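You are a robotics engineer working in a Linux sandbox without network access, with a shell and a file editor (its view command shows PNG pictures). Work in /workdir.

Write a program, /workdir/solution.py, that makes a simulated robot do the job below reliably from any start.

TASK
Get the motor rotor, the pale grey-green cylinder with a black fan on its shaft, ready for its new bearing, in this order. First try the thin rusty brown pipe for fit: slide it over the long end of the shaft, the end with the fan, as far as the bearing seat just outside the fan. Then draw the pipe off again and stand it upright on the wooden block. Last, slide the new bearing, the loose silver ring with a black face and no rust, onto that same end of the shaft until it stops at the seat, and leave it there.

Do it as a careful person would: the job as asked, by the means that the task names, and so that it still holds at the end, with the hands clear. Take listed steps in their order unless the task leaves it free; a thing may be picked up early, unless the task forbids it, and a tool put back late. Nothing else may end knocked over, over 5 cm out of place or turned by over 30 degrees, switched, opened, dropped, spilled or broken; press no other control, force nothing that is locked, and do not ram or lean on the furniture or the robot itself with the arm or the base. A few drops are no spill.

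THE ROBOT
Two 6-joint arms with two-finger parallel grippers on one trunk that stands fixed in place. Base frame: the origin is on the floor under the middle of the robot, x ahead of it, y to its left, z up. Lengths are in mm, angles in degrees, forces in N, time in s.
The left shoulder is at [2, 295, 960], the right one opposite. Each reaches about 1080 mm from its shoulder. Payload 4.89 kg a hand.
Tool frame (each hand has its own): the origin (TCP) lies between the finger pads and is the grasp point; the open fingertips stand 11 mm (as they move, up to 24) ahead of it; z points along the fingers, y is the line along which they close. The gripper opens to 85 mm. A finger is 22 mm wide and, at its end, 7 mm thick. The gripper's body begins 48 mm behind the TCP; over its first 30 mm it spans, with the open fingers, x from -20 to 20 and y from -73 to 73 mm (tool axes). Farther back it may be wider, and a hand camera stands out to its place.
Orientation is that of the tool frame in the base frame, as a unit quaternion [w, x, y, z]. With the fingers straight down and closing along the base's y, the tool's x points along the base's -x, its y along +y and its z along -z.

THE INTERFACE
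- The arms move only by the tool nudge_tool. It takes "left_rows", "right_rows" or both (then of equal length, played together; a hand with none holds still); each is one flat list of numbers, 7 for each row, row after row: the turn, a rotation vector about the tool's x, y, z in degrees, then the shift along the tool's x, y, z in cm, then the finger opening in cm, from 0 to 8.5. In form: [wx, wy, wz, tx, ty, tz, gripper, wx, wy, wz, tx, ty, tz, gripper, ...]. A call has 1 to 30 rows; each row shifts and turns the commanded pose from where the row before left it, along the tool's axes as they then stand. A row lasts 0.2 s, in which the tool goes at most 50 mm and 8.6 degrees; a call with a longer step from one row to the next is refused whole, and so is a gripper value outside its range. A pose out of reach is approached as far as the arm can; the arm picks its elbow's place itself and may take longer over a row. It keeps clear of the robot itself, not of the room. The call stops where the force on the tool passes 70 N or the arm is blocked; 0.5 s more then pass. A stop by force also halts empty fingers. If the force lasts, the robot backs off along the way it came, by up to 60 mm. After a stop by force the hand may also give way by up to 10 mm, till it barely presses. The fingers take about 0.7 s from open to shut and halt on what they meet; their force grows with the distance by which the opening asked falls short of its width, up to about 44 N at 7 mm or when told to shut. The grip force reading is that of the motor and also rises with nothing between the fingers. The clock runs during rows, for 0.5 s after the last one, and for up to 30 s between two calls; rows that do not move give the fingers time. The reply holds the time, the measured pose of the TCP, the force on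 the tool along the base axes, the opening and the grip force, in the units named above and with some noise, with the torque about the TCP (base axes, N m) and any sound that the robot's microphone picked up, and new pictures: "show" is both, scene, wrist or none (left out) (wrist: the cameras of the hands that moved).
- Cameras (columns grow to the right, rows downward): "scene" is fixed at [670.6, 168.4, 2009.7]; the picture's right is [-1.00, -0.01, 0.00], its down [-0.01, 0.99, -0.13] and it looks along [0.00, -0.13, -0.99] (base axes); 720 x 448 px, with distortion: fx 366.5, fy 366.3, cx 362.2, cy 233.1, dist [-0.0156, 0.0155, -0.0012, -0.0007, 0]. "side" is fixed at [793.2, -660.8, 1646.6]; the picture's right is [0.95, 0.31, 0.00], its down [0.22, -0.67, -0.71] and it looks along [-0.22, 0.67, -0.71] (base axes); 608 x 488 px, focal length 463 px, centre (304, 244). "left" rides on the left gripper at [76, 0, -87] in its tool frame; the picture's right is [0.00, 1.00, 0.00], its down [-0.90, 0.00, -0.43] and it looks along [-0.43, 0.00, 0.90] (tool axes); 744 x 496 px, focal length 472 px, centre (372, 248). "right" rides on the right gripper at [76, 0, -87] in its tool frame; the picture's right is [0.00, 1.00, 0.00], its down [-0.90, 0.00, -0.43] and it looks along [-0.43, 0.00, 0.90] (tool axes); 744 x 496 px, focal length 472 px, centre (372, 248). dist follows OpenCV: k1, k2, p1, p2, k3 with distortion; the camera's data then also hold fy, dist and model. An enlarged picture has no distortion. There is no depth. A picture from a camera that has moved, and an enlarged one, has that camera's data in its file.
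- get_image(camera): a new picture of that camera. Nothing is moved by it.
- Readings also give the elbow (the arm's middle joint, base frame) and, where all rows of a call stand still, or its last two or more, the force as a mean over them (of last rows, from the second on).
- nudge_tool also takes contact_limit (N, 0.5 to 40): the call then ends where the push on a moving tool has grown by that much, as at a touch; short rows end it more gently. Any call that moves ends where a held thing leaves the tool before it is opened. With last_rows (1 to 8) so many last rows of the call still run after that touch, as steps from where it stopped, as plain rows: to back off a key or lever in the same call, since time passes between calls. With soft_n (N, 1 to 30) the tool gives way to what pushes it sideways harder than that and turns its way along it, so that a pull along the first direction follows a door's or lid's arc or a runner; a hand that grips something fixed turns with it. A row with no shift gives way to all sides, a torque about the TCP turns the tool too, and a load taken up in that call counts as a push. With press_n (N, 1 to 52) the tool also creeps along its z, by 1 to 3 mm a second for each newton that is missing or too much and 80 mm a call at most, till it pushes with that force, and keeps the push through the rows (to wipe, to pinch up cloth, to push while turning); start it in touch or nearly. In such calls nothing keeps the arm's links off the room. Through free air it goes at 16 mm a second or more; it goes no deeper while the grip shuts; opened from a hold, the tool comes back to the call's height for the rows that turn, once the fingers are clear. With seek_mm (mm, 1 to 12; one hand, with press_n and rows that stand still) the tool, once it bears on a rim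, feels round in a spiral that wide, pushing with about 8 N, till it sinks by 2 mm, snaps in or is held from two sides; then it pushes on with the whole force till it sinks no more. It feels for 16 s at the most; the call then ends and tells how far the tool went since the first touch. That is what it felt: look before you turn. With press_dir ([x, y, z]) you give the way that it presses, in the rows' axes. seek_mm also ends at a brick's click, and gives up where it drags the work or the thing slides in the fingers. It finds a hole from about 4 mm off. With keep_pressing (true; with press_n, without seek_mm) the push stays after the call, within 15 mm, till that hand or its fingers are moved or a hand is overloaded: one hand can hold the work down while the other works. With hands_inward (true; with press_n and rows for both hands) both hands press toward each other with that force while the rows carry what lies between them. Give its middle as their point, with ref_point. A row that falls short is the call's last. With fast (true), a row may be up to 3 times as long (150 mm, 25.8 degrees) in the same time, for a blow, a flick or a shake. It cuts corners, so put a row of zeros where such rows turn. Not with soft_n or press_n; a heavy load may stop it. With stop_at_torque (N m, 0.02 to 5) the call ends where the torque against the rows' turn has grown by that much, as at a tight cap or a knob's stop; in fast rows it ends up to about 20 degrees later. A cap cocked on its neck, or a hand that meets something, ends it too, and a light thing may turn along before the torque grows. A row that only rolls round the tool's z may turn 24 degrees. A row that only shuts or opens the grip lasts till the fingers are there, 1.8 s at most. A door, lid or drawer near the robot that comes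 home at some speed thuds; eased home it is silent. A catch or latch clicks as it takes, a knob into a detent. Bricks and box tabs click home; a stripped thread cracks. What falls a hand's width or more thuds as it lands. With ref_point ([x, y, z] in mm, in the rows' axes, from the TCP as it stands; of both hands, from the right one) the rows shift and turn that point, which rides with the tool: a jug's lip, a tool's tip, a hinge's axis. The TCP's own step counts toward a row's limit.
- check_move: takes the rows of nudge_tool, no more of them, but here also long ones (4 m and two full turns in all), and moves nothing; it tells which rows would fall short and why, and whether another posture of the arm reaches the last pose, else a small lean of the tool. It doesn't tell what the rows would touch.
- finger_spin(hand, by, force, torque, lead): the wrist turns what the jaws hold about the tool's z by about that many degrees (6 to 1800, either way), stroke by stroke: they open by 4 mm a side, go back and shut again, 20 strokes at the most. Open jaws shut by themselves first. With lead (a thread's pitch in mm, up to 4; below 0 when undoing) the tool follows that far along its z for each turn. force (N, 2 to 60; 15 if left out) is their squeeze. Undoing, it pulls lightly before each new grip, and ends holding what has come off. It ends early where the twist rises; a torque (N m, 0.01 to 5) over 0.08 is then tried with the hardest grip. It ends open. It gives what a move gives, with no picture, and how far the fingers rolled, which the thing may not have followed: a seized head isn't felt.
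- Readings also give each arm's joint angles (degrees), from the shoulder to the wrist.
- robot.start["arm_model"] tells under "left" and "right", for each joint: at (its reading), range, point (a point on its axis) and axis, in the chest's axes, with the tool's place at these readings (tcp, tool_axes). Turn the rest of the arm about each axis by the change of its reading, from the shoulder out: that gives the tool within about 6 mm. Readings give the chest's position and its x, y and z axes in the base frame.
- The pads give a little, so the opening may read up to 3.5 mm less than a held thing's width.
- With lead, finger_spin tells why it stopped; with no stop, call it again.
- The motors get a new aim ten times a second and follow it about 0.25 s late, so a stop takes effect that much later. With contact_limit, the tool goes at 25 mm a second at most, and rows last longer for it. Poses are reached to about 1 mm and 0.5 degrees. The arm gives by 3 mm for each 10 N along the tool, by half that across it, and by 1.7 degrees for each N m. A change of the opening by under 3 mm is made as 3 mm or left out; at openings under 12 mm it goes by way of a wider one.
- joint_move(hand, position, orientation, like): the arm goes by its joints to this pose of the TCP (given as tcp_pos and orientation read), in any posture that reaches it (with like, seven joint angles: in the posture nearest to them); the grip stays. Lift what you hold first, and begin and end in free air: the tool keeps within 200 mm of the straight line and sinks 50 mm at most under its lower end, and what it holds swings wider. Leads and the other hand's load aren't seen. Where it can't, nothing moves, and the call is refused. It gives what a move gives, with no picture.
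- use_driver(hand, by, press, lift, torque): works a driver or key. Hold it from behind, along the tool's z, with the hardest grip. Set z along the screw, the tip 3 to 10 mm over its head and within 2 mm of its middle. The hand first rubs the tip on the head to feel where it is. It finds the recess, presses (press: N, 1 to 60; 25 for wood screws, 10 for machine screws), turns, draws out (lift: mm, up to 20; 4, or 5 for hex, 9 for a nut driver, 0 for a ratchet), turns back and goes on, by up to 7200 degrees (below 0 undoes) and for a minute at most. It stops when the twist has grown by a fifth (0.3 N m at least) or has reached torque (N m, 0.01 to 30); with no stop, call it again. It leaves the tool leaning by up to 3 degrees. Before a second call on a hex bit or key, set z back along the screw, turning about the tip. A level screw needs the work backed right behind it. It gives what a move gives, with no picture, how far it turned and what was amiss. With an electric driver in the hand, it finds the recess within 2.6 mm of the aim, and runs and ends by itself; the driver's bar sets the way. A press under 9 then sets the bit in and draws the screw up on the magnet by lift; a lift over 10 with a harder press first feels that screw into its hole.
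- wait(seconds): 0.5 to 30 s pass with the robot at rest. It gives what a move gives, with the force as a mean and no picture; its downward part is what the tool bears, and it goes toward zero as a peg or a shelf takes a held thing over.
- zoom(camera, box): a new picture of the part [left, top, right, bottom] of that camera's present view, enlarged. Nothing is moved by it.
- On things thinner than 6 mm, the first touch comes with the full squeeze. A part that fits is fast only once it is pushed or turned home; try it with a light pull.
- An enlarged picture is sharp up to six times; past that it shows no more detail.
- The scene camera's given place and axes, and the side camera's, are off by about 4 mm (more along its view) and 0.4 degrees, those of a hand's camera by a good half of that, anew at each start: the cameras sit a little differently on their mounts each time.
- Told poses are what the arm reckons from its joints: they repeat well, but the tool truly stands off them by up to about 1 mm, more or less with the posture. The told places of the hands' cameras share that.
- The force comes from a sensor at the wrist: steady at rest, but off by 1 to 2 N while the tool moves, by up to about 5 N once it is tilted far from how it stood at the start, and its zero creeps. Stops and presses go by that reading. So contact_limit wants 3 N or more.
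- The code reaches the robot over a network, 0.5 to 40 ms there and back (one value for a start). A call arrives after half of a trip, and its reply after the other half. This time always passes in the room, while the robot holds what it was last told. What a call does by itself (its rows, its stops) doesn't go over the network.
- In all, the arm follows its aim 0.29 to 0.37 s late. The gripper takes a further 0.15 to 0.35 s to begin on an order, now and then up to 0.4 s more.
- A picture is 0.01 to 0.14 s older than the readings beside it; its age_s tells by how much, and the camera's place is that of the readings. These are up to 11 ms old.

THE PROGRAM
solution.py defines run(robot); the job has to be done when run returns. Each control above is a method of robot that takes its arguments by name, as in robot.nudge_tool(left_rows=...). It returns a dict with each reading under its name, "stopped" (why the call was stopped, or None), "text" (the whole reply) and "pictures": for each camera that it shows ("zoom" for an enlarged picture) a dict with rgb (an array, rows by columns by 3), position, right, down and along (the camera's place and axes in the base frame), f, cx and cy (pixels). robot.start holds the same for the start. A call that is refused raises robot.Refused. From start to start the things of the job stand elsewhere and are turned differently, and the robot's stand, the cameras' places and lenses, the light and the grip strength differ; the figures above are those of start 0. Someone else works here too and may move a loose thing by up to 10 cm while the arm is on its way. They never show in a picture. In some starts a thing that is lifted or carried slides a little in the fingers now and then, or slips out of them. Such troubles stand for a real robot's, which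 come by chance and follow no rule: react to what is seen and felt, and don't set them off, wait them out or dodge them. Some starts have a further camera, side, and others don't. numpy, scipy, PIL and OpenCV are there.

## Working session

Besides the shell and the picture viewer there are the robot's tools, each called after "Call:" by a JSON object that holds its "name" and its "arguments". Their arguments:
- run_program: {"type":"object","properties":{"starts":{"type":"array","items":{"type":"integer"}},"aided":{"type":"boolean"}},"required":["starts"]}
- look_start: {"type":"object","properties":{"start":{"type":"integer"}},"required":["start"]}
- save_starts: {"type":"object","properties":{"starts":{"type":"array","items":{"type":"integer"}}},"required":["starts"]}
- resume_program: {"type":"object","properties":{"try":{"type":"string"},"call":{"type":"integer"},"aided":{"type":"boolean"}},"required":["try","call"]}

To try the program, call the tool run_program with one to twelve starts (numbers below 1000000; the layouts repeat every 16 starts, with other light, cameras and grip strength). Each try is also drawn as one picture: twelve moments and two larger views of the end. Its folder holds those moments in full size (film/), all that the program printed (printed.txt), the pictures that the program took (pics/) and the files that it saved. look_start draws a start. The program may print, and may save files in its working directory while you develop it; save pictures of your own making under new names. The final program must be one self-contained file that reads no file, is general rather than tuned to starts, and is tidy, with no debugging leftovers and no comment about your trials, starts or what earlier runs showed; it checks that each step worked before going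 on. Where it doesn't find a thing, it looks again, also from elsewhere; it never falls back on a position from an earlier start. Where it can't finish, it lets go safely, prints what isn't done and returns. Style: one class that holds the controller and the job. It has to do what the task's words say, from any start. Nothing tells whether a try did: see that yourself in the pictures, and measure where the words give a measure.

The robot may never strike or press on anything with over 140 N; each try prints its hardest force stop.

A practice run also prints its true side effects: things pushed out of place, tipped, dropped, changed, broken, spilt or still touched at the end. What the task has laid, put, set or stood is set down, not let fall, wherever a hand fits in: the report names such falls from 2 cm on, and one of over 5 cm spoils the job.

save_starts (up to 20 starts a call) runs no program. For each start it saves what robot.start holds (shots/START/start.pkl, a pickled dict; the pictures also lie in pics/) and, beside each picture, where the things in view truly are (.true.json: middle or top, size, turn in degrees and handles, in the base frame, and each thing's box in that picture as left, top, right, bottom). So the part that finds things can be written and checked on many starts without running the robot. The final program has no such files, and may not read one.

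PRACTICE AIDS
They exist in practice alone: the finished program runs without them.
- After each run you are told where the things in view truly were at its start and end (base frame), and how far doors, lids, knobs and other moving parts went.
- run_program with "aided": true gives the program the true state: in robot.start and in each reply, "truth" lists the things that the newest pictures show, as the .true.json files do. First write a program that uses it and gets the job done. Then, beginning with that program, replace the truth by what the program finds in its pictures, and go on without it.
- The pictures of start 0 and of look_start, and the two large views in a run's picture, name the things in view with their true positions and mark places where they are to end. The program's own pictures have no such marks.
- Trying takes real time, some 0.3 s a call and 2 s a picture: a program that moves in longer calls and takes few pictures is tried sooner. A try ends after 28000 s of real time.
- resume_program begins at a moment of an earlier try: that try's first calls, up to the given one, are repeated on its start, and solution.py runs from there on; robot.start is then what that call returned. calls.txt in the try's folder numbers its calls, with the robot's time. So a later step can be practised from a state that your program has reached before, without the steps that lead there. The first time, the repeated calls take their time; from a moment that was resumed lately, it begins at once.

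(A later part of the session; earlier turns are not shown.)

Call:
{"name": "run_program", "arguments": {"starts": [0,1,2,4,5,6,7,8,10,11,15,16], "aided": true}}

```text
start 0: the program ran to its end; ended at 136 s after 74 calls; force stops 0; side effects: drift pipe was dropped, not set down; picture: runs/016_start0/film.png
truly, at the start (base frame, mm): steel drift pipe middle [696.0, -67.0, 873.0], turned 0.0 degrees; front bearing seat top [840.0, -185.0, 922.0], turned -90.0 degrees; hardwood block top [740.0, -300.0, 898.0], turned -90.0 degrees; new bearing middle [799.0, 443.0, 866.0], turned -59.0 degrees
truly, at the end (base frame, mm): steel drift pipe middle [845.0, -319.0, 873.0], turned -170.0 degrees; front bearing seat top [840.0, -185.0, 922.0], turned -90.0 degrees; hardwood block top [740.0, -300.0, 898.0], turned -90.0 degrees; new bearing middle [850.0, 419.0, 866.0], turned -67.0 degrees; new bearing inner race middle [850.0, 419.0, 866.0], turned to 0.0 degrees (shut 0.0, open 360.0); long nut driver middle [898.0, 587.0, 871.0], turned -90.0 degrees; worn shaft seal middle [1114.0, 333.0, 912.0], turned -90.0 degrees; pump impeller middle [1114.0, 333.0, 904.0], turned -90.0 degrees; shaft seal box lid middle [1185.0, 250.0, 992.0], turned to -0.0 degrees (shut 0.0, open 150.0)
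truly, parts that move: upper puller jaw turns from -6 (shut) to 28 (open) degrees: 21 at the start, 21 to 21 on the way, 21 at the end; front puller jaw turns from -6 (shut) to 28 (open) degrees: -0.3 at the start, -0.3 to -0.3 on the way, -0.3 at the end; puller screw turns from -14400 (shut) to 480 (open) degrees: -0 at the start, -0 to -0 on the way, -0 at the end; puller spindle slides from -60 (shut) to 2 (open) mm: 0 at the start, 0 to 0 on the way, 0 at the end; new bearing inner race turns from 0 (shut) to 360 (open) degrees: 0 at the start, 0 to 0 on the way, 0 at the end; shaft seal box lid turns from 0 (shut) to 150 (open) degrees: -0 at the start, -0 to -0 on the way, -0 at the end; repair kit box lid turns from 0 (shut) to 150 (open) degrees: -0 at the start, -0 to -0 on the way, -0 at the end; bearing box lid turns from 0 (shut) to 150 (open) degrees: -0 at the start, -0 to -0 on the way, -0 at the end
DROP pipe to block row 0/30 left at [  -6. -169.   67.] lies [   5. -132.] h 13.0 tilt 89 yaw -170.0
DROP bearing the bearing is not seen where it should be left at [-41. 631. -54.] lies [ 10. 606.] h 6.0 tilt 0 yaw -67.0

start 1: the program ran to its end; ended at 191 s after 94 calls; force stops 0; side effects: bearing front on the floor; drift pipe was dropped, not set down; picture: runs/016_start1/film.png
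truly, at the start (base frame, mm): steel drift pipe middle [646.0, -67.0, 873.0], turned 0.0 degrees; front bearing seat top [790.0, -185.0, 922.0], turned -90.0 degrees; hardwood block top [690.0, -300.0, 898.0], turned -90.0 degrees; new bearing middle [896.0, 423.0, 866.0], turned 111.0 degrees; hardwood block middle [690.0, -300.0, 879.0], turned -90.0 degrees; motor rotor middle [790.0, -95.0, 907.0], turned -90.0 degrees
truly, at the end (base frame, mm): steel drift pipe middle [793.0, -303.0, 892.0], turned -80.0 degrees; front bearing seat top [790.0, -185.0, 922.0], turned -90.0 degrees; hardwood block top [690.0, -300.0, 898.0], turned -90.0 degrees; new bearing middle [31.0, -620.0, 20.0], turned -155.0 degrees
truly, parts that move: upper puller jaw turns from -6 (shut) to 28 (open) degrees: 21 at the start, 21 to 21 on the way, 21 at the end; front puller jaw turns from -6 (shut) to 28 (open) degrees: -0.3 at the start, -0.3 to -0.3 on the way, -0.3 at the end; puller screw turns from -14400 (shut) to 480 (open) degrees: -0 at the start, -0 to -0 on the way, -0 at the end; new bearing inner race turns from 0 (shut) to 360 (open) degrees: 0 at the start, 0 to 0 on the way, 0 at the end; shaft seal box lid turns from 0 (shut) to 150 (open) degrees: -0 at the start, -0 to -0 on the way, -0 at the end; repair kit box lid turns from 0 (shut) to 150 (open) degrees: -0 at the start, -0 to -0 on the way, -0 at the end; bearing box lid turns from 0 (shut) to 150 (open) degrees: -0 at the start, -0 to -0 on the way, -0 at the end; puller spindle slides from -60 (shut) to 2 (open) mm: 0 at the start, 0 to 0 on the way, 0 at the end
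DROP pipe to block row 12/30 left at [ -78. -143.   80.] lies [   2. -116.] h 32.0 tilt 73 yaw -80.0
DROP bearing to shaft row 14/18 left at [  1. -71.  76.] lies [-760. -433.] h -840.0 tilt 90 yaw -155.0

start 2: the program ran to its end; ended at 193 s after 103 calls; force stops 0; side effects: drift pipe was dropped, not set down; picture: runs/016_start2/film.png
truly, at the start (base frame, mm): steel drift pipe middle [646.0, -67.0, 873.0], turned 0.0 degrees; front bearing seat top [790.0, -185.0, 922.0], turned -90.0 degrees; hardwood block top [690.0, -300.0, 898.0], turned -90.0 degrees; new bearing middle [754.0, 488.0, 866.0], turned 88.0 degrees
truly, at the end (base frame, mm): steel drift pipe middle [664.0, -72.0, 873.0], turned -174.0 degrees; front bearing seat top [790.0, -185.0, 922.0], turned -90.0 degrees; hardwood block top [690.0, -300.0, 898.0], turned -90.0 degrees; new bearing middle [674.0, 68.0, 866.0], turned 50.0 degrees; new bearing inner race middle [674.0, 68.0, 866.0], turned to -0.0 degrees (shut 0.0, open 360.0); motor rotor middle [790.0, -94.0, 907.0], turned -90.0 degrees; hardwood block middle [690.0, -300.0, 879.0], turned -90.0 degrees
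truly, parts that move: upper puller jaw turns from -6 (shut) to 28 (open) degrees: 21 at the start, 21 to 21 on the way, 21 at the end; front puller jaw turns from -6 (shut) to 28 (open) degrees: -0.3 at the start, -0.3 to -0.3 on the way, -0.3 at the end; puller spindle slides from -60 (shut) to 2 (open) mm: 0 at the start, 0 to 0 on the way, 0 at the end; new bearing inner race turns from 0 (shut) to 360 (open) degrees: 0 at the start, 0 to 0 on the way, -0 at the end
DROP pipe to shaft row 3/17 left at [-105.   22.   73.] lies [-126.  114.] h 13.0 tilt 89 yaw -174.0
DROP bearing to shaft row 7/21 left at [-122.  243.   78.] lies [-116.  254.] h 6.0 tilt 0 yaw 50.0

start 4: the program crashed; ended at 118 s after 59 calls; force stops 0; side effects: none; picture: runs/016_start4/film.png
truly, at the start (base frame, mm): steel drift pipe middle [696.0, -117.0, 873.0], turned 0.0 degrees; front bearing seat top [840.0, -235.0, 922.0], turned -90.0 degrees; hardwood block top [740.0, -350.0, 898.0], turned -90.0 degrees; new bearing middle [671.0, 242.0, 866.0], turned 107.0 degrees; hardwood block middle [740.0, -350.0, 879.0], turned -90.0 degrees
truly, at the end (base frame, mm): steel drift pipe middle [696.0, -117.0, 873.0], turned 0.0 degrees; front bearing seat top [840.0, -235.0, 922.0], turned -90.0 degrees; hardwood block top [740.0, -350.0, 898.0], turned -90.0 degrees; new bearing middle [671.0, 242.0, 866.0], turned 107.0 degrees; long nut driver middle [898.0, 537.0, 871.0], turned -90.0 degrees; rubber mallet middle [1000.0, 820.0, 889.0], turned -86.0 degrees; ball-peen hammer middle [1135.0, 787.0, 873.0], turned 88.0 degrees; new bearing inner race middle [671.0, 242.0, 866.0], turned to 0.0 degrees (shut 0.0, open 360.0); worn shaft seal middle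 [1114.0, 283.0, 912.0], turned -90.0 degrees; pump impeller middle [1114.0, 283.0, 904.0], turned -90.0 degrees
truly, parts that move: upper puller jaw turns from -6 (shut) to 28 (open) degrees: 21 at the start, 21 to 21 on the way, 21 at the end; front puller jaw turns from -6 (shut) to 28 (open) degrees: -0.3 at the start, -0.3 to -0.3 on the way, -0.3 at the end; puller spindle slides from -60 (shut) to 2 (open) mm: 0 at the start, 0 to 0 on the way, 0 at the end; new bearing inner race turns from 0 (shut) to 360 (open) degrees: 0 at the start, 0 to 0 on the way, 0 at the end; puller screw turns from -14400 (shut) to 480 (open) degrees: -0 at the start, -0 to -0 on the way, -0 at the end; rear puller jaw turns from -6 (shut) to 28 (open) degrees: -0 at the start, -0 to -0 on the way, -0 at the end; repair kit box lid turns from 0 (shut) to 150 (open) degrees: -0 at the start, -0 to -0 on the way, -0 at the end; bearing box lid turns from 0 (shut) to 150 (open) degrees: -0 at the start, -0 to -0 on the way, -0 at the end
Traceback (most recent call last):
  File "solution.py", line 1160, in run
    _record(job, part, what)
    ~~~~~~~^^^^^^^^^^^^^^^^^
  File "solution.py", line 1124, in _record
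    last = job.places[part.name]; middle = extent_of(part).mean(0)
           ~~~~~~~~~~^^^^^^^^^^^
KeyError: 'pipe'

start 5: the program crashed; ended at 176 s after 89 calls; force stops 0; side effects: none; picture: runs/016_start5/film.png
truly, at the start (base frame, mm): steel drift pipe middle [746.0, -17.0, 873.0], turned 0.0 degrees; front bearing seat top [890.0, -135.0, 922.0], turned -90.0 degrees; hardwood block top [790.0, -250.0, 898.0], turned -90.0 degrees; new bearing middle [785.0, 459.0, 866.0], turned -164.0 degrees; new bearing inner race middle [785.0, 459.0, 866.0], turned to 0.0 degrees (shut 0.0, open 360.0)
truly, at the end (base frame, mm): steel drift pipe middle [758.0, -76.0, 873.0], turned 2.0 degrees; front bearing seat top [890.0, -135.0, 922.0], turned -90.0 degrees; hardwood block top [790.0, -250.0, 898.0], turned -90.0 degrees; new bearing middle [820.0, 10.0, 866.0], turned -33.0 degrees; motor rotor middle [890.0, -45.0, 907.0], turned -90.0 degrees; new bearing inner race middle [820.0, 10.0, 866.0], turned to 0.4 degrees (shut 0.0, open 360.0); hardwood block middle [790.0, -250.0, 879.0], turned -90.0 degrees; pump seal plate middle [1078.0, -95.0, 894.0], turned -105.0 degrees; chrome cap nut middle [1107.0, -8.0, 868.0], turned -80.0 degrees; long brass screw middle [1103.0, 14.0, 863.0], turned -166.0 degrees; upper puller jaw middle [1193.0, -142.0, 936.0], turned to 21.0 degrees (shut -6.0, open 28.0); front puller jaw middle [1167.0, -144.0, 873.0], turned to -0.3 degrees (shut -6.0, open 28.0); puller spindle middle [1193.0, -130.0, 886.0], slid to 0.0 (shut -60.0, open 2.0); bearing puller middle [1193.0, -196.0, 903.0], turned -90.0 degrees
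truly, parts that move: new bearing inner race turns from 0 (shut) to 360 (open) degrees: 0 at the start, 0 to 0.4 on the way, 0.4 at the end; upper puller jaw turns from -6 (shut) to 28 (open) degrees: 21 at the start, 21 to 21 on the way, 21 at the end; front puller jaw turns from -6 (shut) to 28 (open) degrees: -0.3 at the start, -0.3 to -0.3 on the way, -0.3 at the end; puller spindle slides from -60 (shut) to 2 (open) mm: 0 at the start, 0 to 0 on the way, 0 at the end; puller screw turns from -14400 (shut) to 480 (open) degrees: -0 at the start, -0 to -0 on the way, -0 at the end; rear puller jaw turns from -6 (shut) to 28 (open) degrees: -0 at the start, -0 to -0 on the way, -0 at the end
DROP pipe the pipe has left the fingers left at [-88. -11.  72.] lies [-109.   67.] h 13.0 tilt 89 yaw -173.0
Traceback (most recent call last):
  File "solution.py", line 1160, in run
    _record(job, part, what)
    ~~~~~~~^^^^^^^^^^^^^^^^^
  File "solution.py", line 1126, in _record
    views.append(job.look_at(carry(last, middle), UP))
                 ~~~~~~~~~~~^^^^^^^^^^^^^^^^^^^^^^^^^
  File "solution.py", line 1101, in look_at
    return _look(self, *a)
  File "solution.py", line 716, in look_at
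    self.travel(tool)
    ~~~~~~~~~~~^^^^^^
  File "solution.py", line 619, in travel
    self.park()
    ~~~~~~~~~^^
  File "solution.py", line 634, in park
    self.travel(PARK[self.hand])
    ~~~~~~~~~~~^^^^^^^^^^^^^^^^^
  File "solution.py", line 622, in travel
    raise RuntimeError('there is no free way for the hand')
RuntimeError: there is no free way for the hand

start 6: the program ran to its end; ended at 197 s after 104 calls; force stops 0; side effects: drift pipe was dropped, not set down; picture: runs/016_start6/film.png
truly, at the start (base frame, mm): steel drift pipe middle [696.0, -117.0, 873.0], turned 0.0 degrees; front bearing seat top [840.0, -235.0, 922.0], turned -90.0 degrees; hardwood block top [740.0, -350.0, 898.0], turned -90.0 degrees; new bearing middle [735.0, 225.0, 866.0], turned 4.0 degrees; hardwood block middle [740.0, -350.0, 879.0], turned -90.0 degrees
truly, at the end (base frame, mm): steel drift pipe middle [842.0, -368.0, 892.0], turned -70.0 degrees; front bearing seat top [840.0, -235.0, 922.0], turned -90.0 degrees; hardwood block top [740.0, -350.0, 898.0], turned -90.0 degrees; new bearing middle [759.0, -62.0, 866.0], turned 98.0 degrees; new bearing inner race middle [759.0, -62.0, 866.0], turned to -1.2 degrees (shut 0.0, open 360.0); motor rotor middle [840.0, -145.0, 907.0], turned -90.0 degrees; hardwood block middle [740.0, -350.0, 879.0], turned -90.0 degrees; pump seal plate middle [1028.0, -195.0, 894.0], turned -105.0 degrees; flange nut middle [1051.0, -96.0, 863.0], turned -90.0 degrees; long brass screw middle [1053.0, -86.0, 863.0], turned -166.0 degrees; chrome cap nut middle [1057.0, -108.0, 868.0], turned -80.0 degrees; earth lug middle [1062.0, -123.0, 866.0], turned -75.0 degrees
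truly, parts that move: upper puller jaw turns from -6 (shut) to 28 (open) degrees: 21 at the start, 21 to 21 on the way, 21 at the end; front puller jaw turns from -6 (shut) to 28 (open) degrees: -0.3 at the start, -0.3 to -0.3 on the way, -0.3 at the end; puller spindle slides from -60 (shut) to 2 (open) mm: 0 at the start, 0 to 0 on the way, 0 at the end; new bearing inner race turns from 0 (shut) to 360 (open) degrees: 0 at the start, -1.2 to 0 on the way, -1.2 at the end; puller screw turns from -14400 (shut) to 480 (open) degrees: -0 at the start, -0 to -0 on the way, -0 at the end; repair kit box lid turns from 0 (shut) to 150 (open) degrees: -0 at the start, -0 to -0 on the way, -0 at the end; shaft seal box lid turns from 0 (shut) to 150 (open) degrees: -0 at the start, -0 to -0 on the way, -0 at the end
DROP pipe to block row 12/31 left at [ -74. -146.  101.] lies [   1. -131.] h 32.0 tilt 73 yaw -70.0
DROP bearing to shaft row 8/18 left at [-58.  15.  66.] lies [-82. 175.] h 6.0 tilt 0 yaw 98.0

start 7: the program ran to its end; ended at 194 s after 103 calls; force stops 0; side effects: drift pipe was dropped, not set down; bearing front was dropped, not set down; picture: runs/016_start7/film.png
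truly, at the start (base frame, mm): steel drift pipe middle [646.0, -67.0, 873.0], turned 0.0 degrees; front bearing seat top [790.0, -185.0, 922.0], turned -90.0 degrees; hardwood block top [690.0, -300.0, 898.0], turned -90.0 degrees; new bearing middle [664.0, 268.0, 866.0], turned 21.0 degrees; hardwood block middle [690.0, -300.0, 879.0], turned -90.0 degrees; new bearing inner race middle [664.0, 268.0, 866.0], turned to 0.0 degrees (shut 0.0, open 360.0)
truly, at the end (base frame, mm): steel drift pipe middle [678.0, -100.0, 873.0], turned -176.0 degrees; front bearing seat top [790.0, -185.0, 922.0], turned -90.0 degrees; hardwood block top [690.0, -300.0, 898.0], turned -90.0 degrees; new bearing middle [686.0, -194.0, 866.0], turned -138.0 degrees; hardwood block middle [690.0, -300.0, 879.0], turned -90.0 degrees; new bearing inner race middle [686.0, -194.0, 866.0], turned to -4.8 degrees (shut 0.0, open 360.0); motor rotor middle [790.0, -94.0, 907.0], turned -90.0 degrees; housing screw middle [815.0, -540.0, 864.0], turned -10.0 degrees; pump seal plate middle [978.0, -145.0, 894.0], turned -105.0 degrees
truly, parts that move: new bearing inner race turns from 0 (shut) to 360 (open) degrees: 0 at the start, -4.8 to 0 on the way, -4.8 at the end; upper puller jaw turns from -6 (shut) to 28 (open) degrees: 21 at the start, 21 to 21 on the way, 21 at the end; front puller jaw turns from -6 (shut) to 28 (open) degrees: -0.3 at the start, -0.3 to -0.3 on the way, -0.3 at the end; puller spindle slides from -60 (shut) to 2 (open) mm: 0 at the start, 0 to 0 on the way, 0 at the end; puller screw turns from -14400 (shut) to 480 (open) degrees: -0 at the start, -0 to -0 on the way, -0 at the end
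DROP pipe to shaft row 4/17 left at [-96.   1.  73.] lies [-112.   86.] h 13.0 tilt 89 yaw -176.0
DROP bearing to shaft row 15/21 left at [-10. -52.  98.] lies [-106.   -8.] h 6.0 tilt 180 yaw -138.0

start 8: the program ran to its end; ended at 155 s after 81 calls; force stops 0; side effects: case screw was pushed out of place; picture: runs/016_start8/film.png
truly, at the start (base frame, mm): steel drift pipe middle [746.0, -117.0, 873.0], turned 0.0 degrees; front bearing seat top [890.0, -235.0, 922.0], turned -90.0 degrees; hardwood block top [790.0, -350.0, 898.0], turned -90.0 degrees; new bearing middle [784.0, 487.0, 866.0], turned 144.0 degrees
truly, at the end (base frame, mm): steel drift pipe middle [950.0, -571.0, 873.0], turned 138.0 degrees; front bearing seat top [890.0, -235.0, 922.0], turned -90.0 degrees; hardwood block top [790.0, -349.0, 898.0], turned -90.0 degrees; new bearing middle [761.0, 397.0, 866.0], turned 139.0 degrees; new bearing inner race middle [761.0, 397.0, 866.0], turned to 0.0 degrees (shut 0.0, open 360.0); long nut driver middle [948.0, 537.0, 871.0], turned -90.0 degrees
truly, parts that move: upper puller jaw turns from -6 (shut) to 28 (open) degrees: 21 at the start, 21 to 21 on the way, 21 at the end; front puller jaw turns from -6 (shut) to 28 (open) degrees: -0.3 at the start, -0.3 to -0.3 on the way, -0.3 at the end; puller screw turns from -14400 (shut) to 480 (open) degrees: -0 at the start, -0 to -0 on the way, -0 at the end; puller spindle slides from -60 (shut) to 2 (open) mm: 0 at the start, 0 to 0 on the way, 0 at the end; new bearing inner race turns from 0 (shut) to 360 (open) degrees: 0 at the start, 0 to 0 on the way, 0 at the end
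DROP pipe to block row 20/25 left at [-104. -118.  101.] lies [  57. -335.] h 13.0 tilt 89 yaw 138.0
DROP bearing the fingers missed the bearing left at [-109.  723.  -55.] lies [-132.  633.] h 6.0 tilt 0 yaw 139.0

start 10: the program ran to its end; ended at 181 s after 93 calls; force stops 0; side effects: bearing front on the floor; drift pipe was dropped, not set down; picture: runs/016_start10/film.png
truly, at the start (base frame, mm): steel drift pipe middle [696.0, -17.0, 873.0], turned 0.0 degrees; front bearing seat top [840.0, -135.0, 922.0], turned -90.0 degrees; hardwood block top [740.0, -250.0, 898.0], turned -90.0 degrees; new bearing middle [702.0, 365.0, 866.0], turned -58.0 degrees; new bearing inner race middle [702.0, 365.0, 866.0], turned to 0.0 degrees (shut 0.0, open 360.0)
truly, at the end (base frame, mm): steel drift pipe middle [773.0, -71.0, 873.0], turned -179.0 degrees; front bearing seat top [840.0, -135.0, 922.0], turned -90.0 degrees; hardwood block top [740.0, -250.0, 898.0], turned -90.0 degrees; new bearing middle [-807.0, -1617.0, 20.0], turned 125.0 degrees
truly, parts that move: new bearing inner race turns from 0 (shut) to 360 (open) degrees: 0 at the start, 0 to 0 on the way, -0 at the end; upper puller jaw turns from -6 (shut) to 28 (open) degrees: 21 at the start, 21 to 21 on the way, 21 at the end; front puller jaw turns from -6 (shut) to 28 (open) degrees: -0.3 at the start, -0.3 to -0.3 on the way, -0.3 at the end
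DROP pipe to shaft row 5/17 left at [-83. -21.  75.] lies [-90.  62.] h 13.0 tilt 89 yaw -174.0
DROP bearing to shaft row 12/21 left at [-37.  -7.  93.] lies [-1648. -1481.] h -840.0 tilt 90 yaw 125.0

start 11: the program ran to its end; ended at 187 s after 93 calls; force stops 0; side effects: drift pipe on the floor; drift pipe was dropped, not set down; bearing front was dropped, not set down; picture: runs/016_start11/film.png
truly, at the start (base frame, mm): steel drift pipe middle [696.0, -67.0, 873.0], turned 0.0 degrees; front bearing seat top [840.0, -185.0, 922.0], turned -90.0 degrees; hardwood block top [740.0, -300.0, 898.0], turned -90.0 degrees; new bearing middle [866.0, 291.0, 866.0], turned 74.0 degrees; hardwood block middle [740.0, -300.0, 879.0], turned -90.0 degrees
truly, at the end (base frame, mm): steel drift pipe middle [558.0, -430.0, 13.0], turned 80.0 degrees; front bearing seat top [840.0, -185.0, 922.0], turned -90.0 degrees; hardwood block top [740.0, -300.0, 898.0], turned -90.0 degrees; new bearing middle [764.0, -222.0, 866.0], turned -82.0 degrees; hardwood block middle [740.0, -300.0, 879.0], turned -90.0 degrees; new bearing inner race middle [764.0, -222.0, 866.0], turned to -0.0 degrees (shut 0.0, open 360.0); motor rotor middle [840.0, -95.0, 907.0], turned -90.0 degrees; housing screw middle [865.0, -540.0, 864.0], turned -10.0 degrees; pump seal plate middle [1028.0, -145.0, 894.0], turned -105.0 degrees
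truly, parts that move: upper puller jaw turns from -6 (shut) to 28 (open) degrees: 21 at the start, 21 to 21 on the way, 21 at the end; front puller jaw turns from -6 (shut) to 28 (open) degrees: -0.3 at the start, -0.3 to -0.3 on the way, -0.3 at the end; new bearing inner race turns from 0 (shut) to 360 (open) degrees: 0 at the start, 0 to 0 on the way, -0 at the end; puller screw turns from -14400 (shut) to 480 (open) degrees: -0 at the start, -0 to -0 on the way, -0 at the end; puller spindle slides from -60 (shut) to 2 (open) mm: 0 at the start, 0 to 0 on the way, 0 at the end; shaft seal box lid turns from 0 (shut) to 150 (open) degrees: -0 at the start, -0 to -0 on the way, -0 at the end; repair kit box lid turns from 0 (shut) to 150 (open) degrees: -0 at the start, -0 to -0 on the way, -0 at the end; bearing box lid turns from 0 (shut) to 150 (open) degrees: -0 at the start, -0 to -0 on the way, -0 at the end
DROP pipe to block row 24/31 left at [-106. -118.  125.] lies [-282. -245.] h -847.0 tilt 89 yaw 80.0
DROP bearing to shaft row 10/18 left at [-40. -12.  70.] lies [-76. -37.] h 6.0 tilt 180 yaw -82.0

start 15: the program ran to its end; ended at 189 s after 95 calls; force stops 0; side effects: drift pipe was dropped, not set down; picture: runs/016_start15/film.png
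truly, at the start (base frame, mm): steel drift pipe middle [696.0, -67.0, 873.0], turned 0.0 degrees; front bearing seat top [840.0, -185.0, 922.0], turned -90.0 degrees; hardwood block top [740.0, -300.0, 898.0], turned -90.0 degrees; new bearing middle [896.0, 281.0, 866.0], turned -46.0 degrees
truly, at the end (base frame, mm): steel drift pipe middle [824.0, -313.0, 873.0], turned -13.0 degrees; front bearing seat top [840.0, -185.0, 922.0], turned -90.0 degrees; hardwood block top [740.0, -300.0, 898.0], turned -90.0 degrees; new bearing middle [730.0, -128.0, 866.0], turned -81.0 degrees; new bearing inner race middle [730.0, -128.0, 866.0], turned to -0.0 degrees (shut 0.0, open 360.0); hardwood block middle [740.0, -300.0, 879.0], turned -90.0 degrees; motor rotor middle [840.0, -94.0, 907.0], turned -90.0 degrees; pump seal plate middle [1028.0, -145.0, 894.0], turned -105.0 degrees
truly, parts that move: upper puller jaw turns from -6 (shut) to 28 (open) degrees: 21 at the start, 21 to 21 on the way, 21 at the end; front puller jaw turns from -6 (shut) to 28 (open) degrees: -0.3 at the start, -0.3 to -0.3 on the way, -0.3 at the end; new bearing inner race turns from 0 (shut) to 360 (open) degrees: 0 at the start, 0 to 0 on the way, -0 at the end; puller screw turns from -14400 (shut) to 480 (open) degrees: -0 at the start, -0 to -0 on the way, -0 at the end; shaft seal box lid turns from 0 (shut) to 150 (open) degrees: -0 at the start, -0 to -0 on the way, -0 at the end; repair kit box lid turns from 0 (shut) to 150 (open) degrees: -0 at the start, -0 to -0 on the way, -0 at the end; bearing box lid turns from 0 (shut) to 150 (open) degrees: -0 at the start, -0 to -0 on the way, -0 at the end
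DROP pipe to block row 4/31 left at [ -27. -165.   90.] lies [ -17. -128.] h 13.0 tilt 89 yaw -13.0
DROP bearing the bearing is not seen where it should be left at [-120.  128.  -57.] lies [-111.   57.] h 6.0 tilt 0 yaw -81.0

start 16: the program ran to its end; ended at 141 s after 77 calls; force stops 0; side effects: drift pipe was dropped, not set down; picture: runs/016_start16/film.png
truly, at the start (base frame, mm): steel drift pipe middle [696.0, -67.0, 873.0], turned 0.0 degrees; front bearing seat top [840.0, -185.0, 922.0], turned -90.0 degrees; hardwood block top [740.0, -300.0, 898.0], turned -90.0 degrees; new bearing middle [799.0, 443.0, 866.0], turned -59.0 degrees
truly, at the end (base frame, mm): steel drift pipe middle [832.0, -315.0, 873.0], turned -102.0 degrees; front bearing seat top [840.0, -185.0, 922.0], turned -90.0 degrees; hardwood block top [740.0, -300.0, 898.0], turned -90.0 degrees; new bearing middle [863.0, 460.0, 866.0], turned -58.0 degrees; new bearing inner race middle [863.0, 460.0, 866.0], turned to 0.0 degrees (shut 0.0, open 360.0); long nut driver middle [898.0, 587.0, 871.0], turned -90.0 degrees; worn shaft seal middle [1114.0, 333.0, 912.0], turned -90.0 degrees; pump impeller middle [1114.0, 333.0, 904.0], turned -90.0 degrees; shaft seal box lid middle [1185.0, 250.0, 992.0], turned to -0.0 degrees (shut 0.0, open 150.0)
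truly, parts that move: upper puller jaw turns from -6 (shut) to 28 (open) degrees: 21 at the start, 21 to 21 on the way, 21 at the end; front puller jaw turns from -6 (shut) to 28 (open) degrees: -0.3 at the start, -0.3 to -0.3 on the way, -0.3 at the end; puller screw turns from -14400 (shut) to 480 (open) degrees: -0 at the start, -0 to -0 on the way, -0 at the end; puller spindle slides from -60 (shut) to 2 (open) mm: 0 at the start, 0 to 0 on the way, 0 at the end; new bearing inner race turns from 0 (shut) to 360 (open) degrees: 0 at the start, 0 to 0 on the way, 0 at the end; shaft seal box lid turns from 0 (shut) to 150 (open) degrees: -0 at the start, -0 to -0 on the way, -0 at the end; repair kit box lid turns from 0 (shut) to 150 (open) degrees: -0 at the start, -0 to -0 on the way, -0 at the end; bearing box lid turns from 0 (shut) to 150 (open) degrees: -0 at the start, -0 to -0 on the way, -0 at the end
DROP pipe to block row 3/30 left at [ -28. -167.   66.] lies [  -9. -129.] h 13.0 tilt 89 yaw -102.0
DROP bearing the bearing is not seen where it should be left at [-41. 628. -55.] lies [ 22. 646.] h 6.0 tilt 0 yaw -58.0
```

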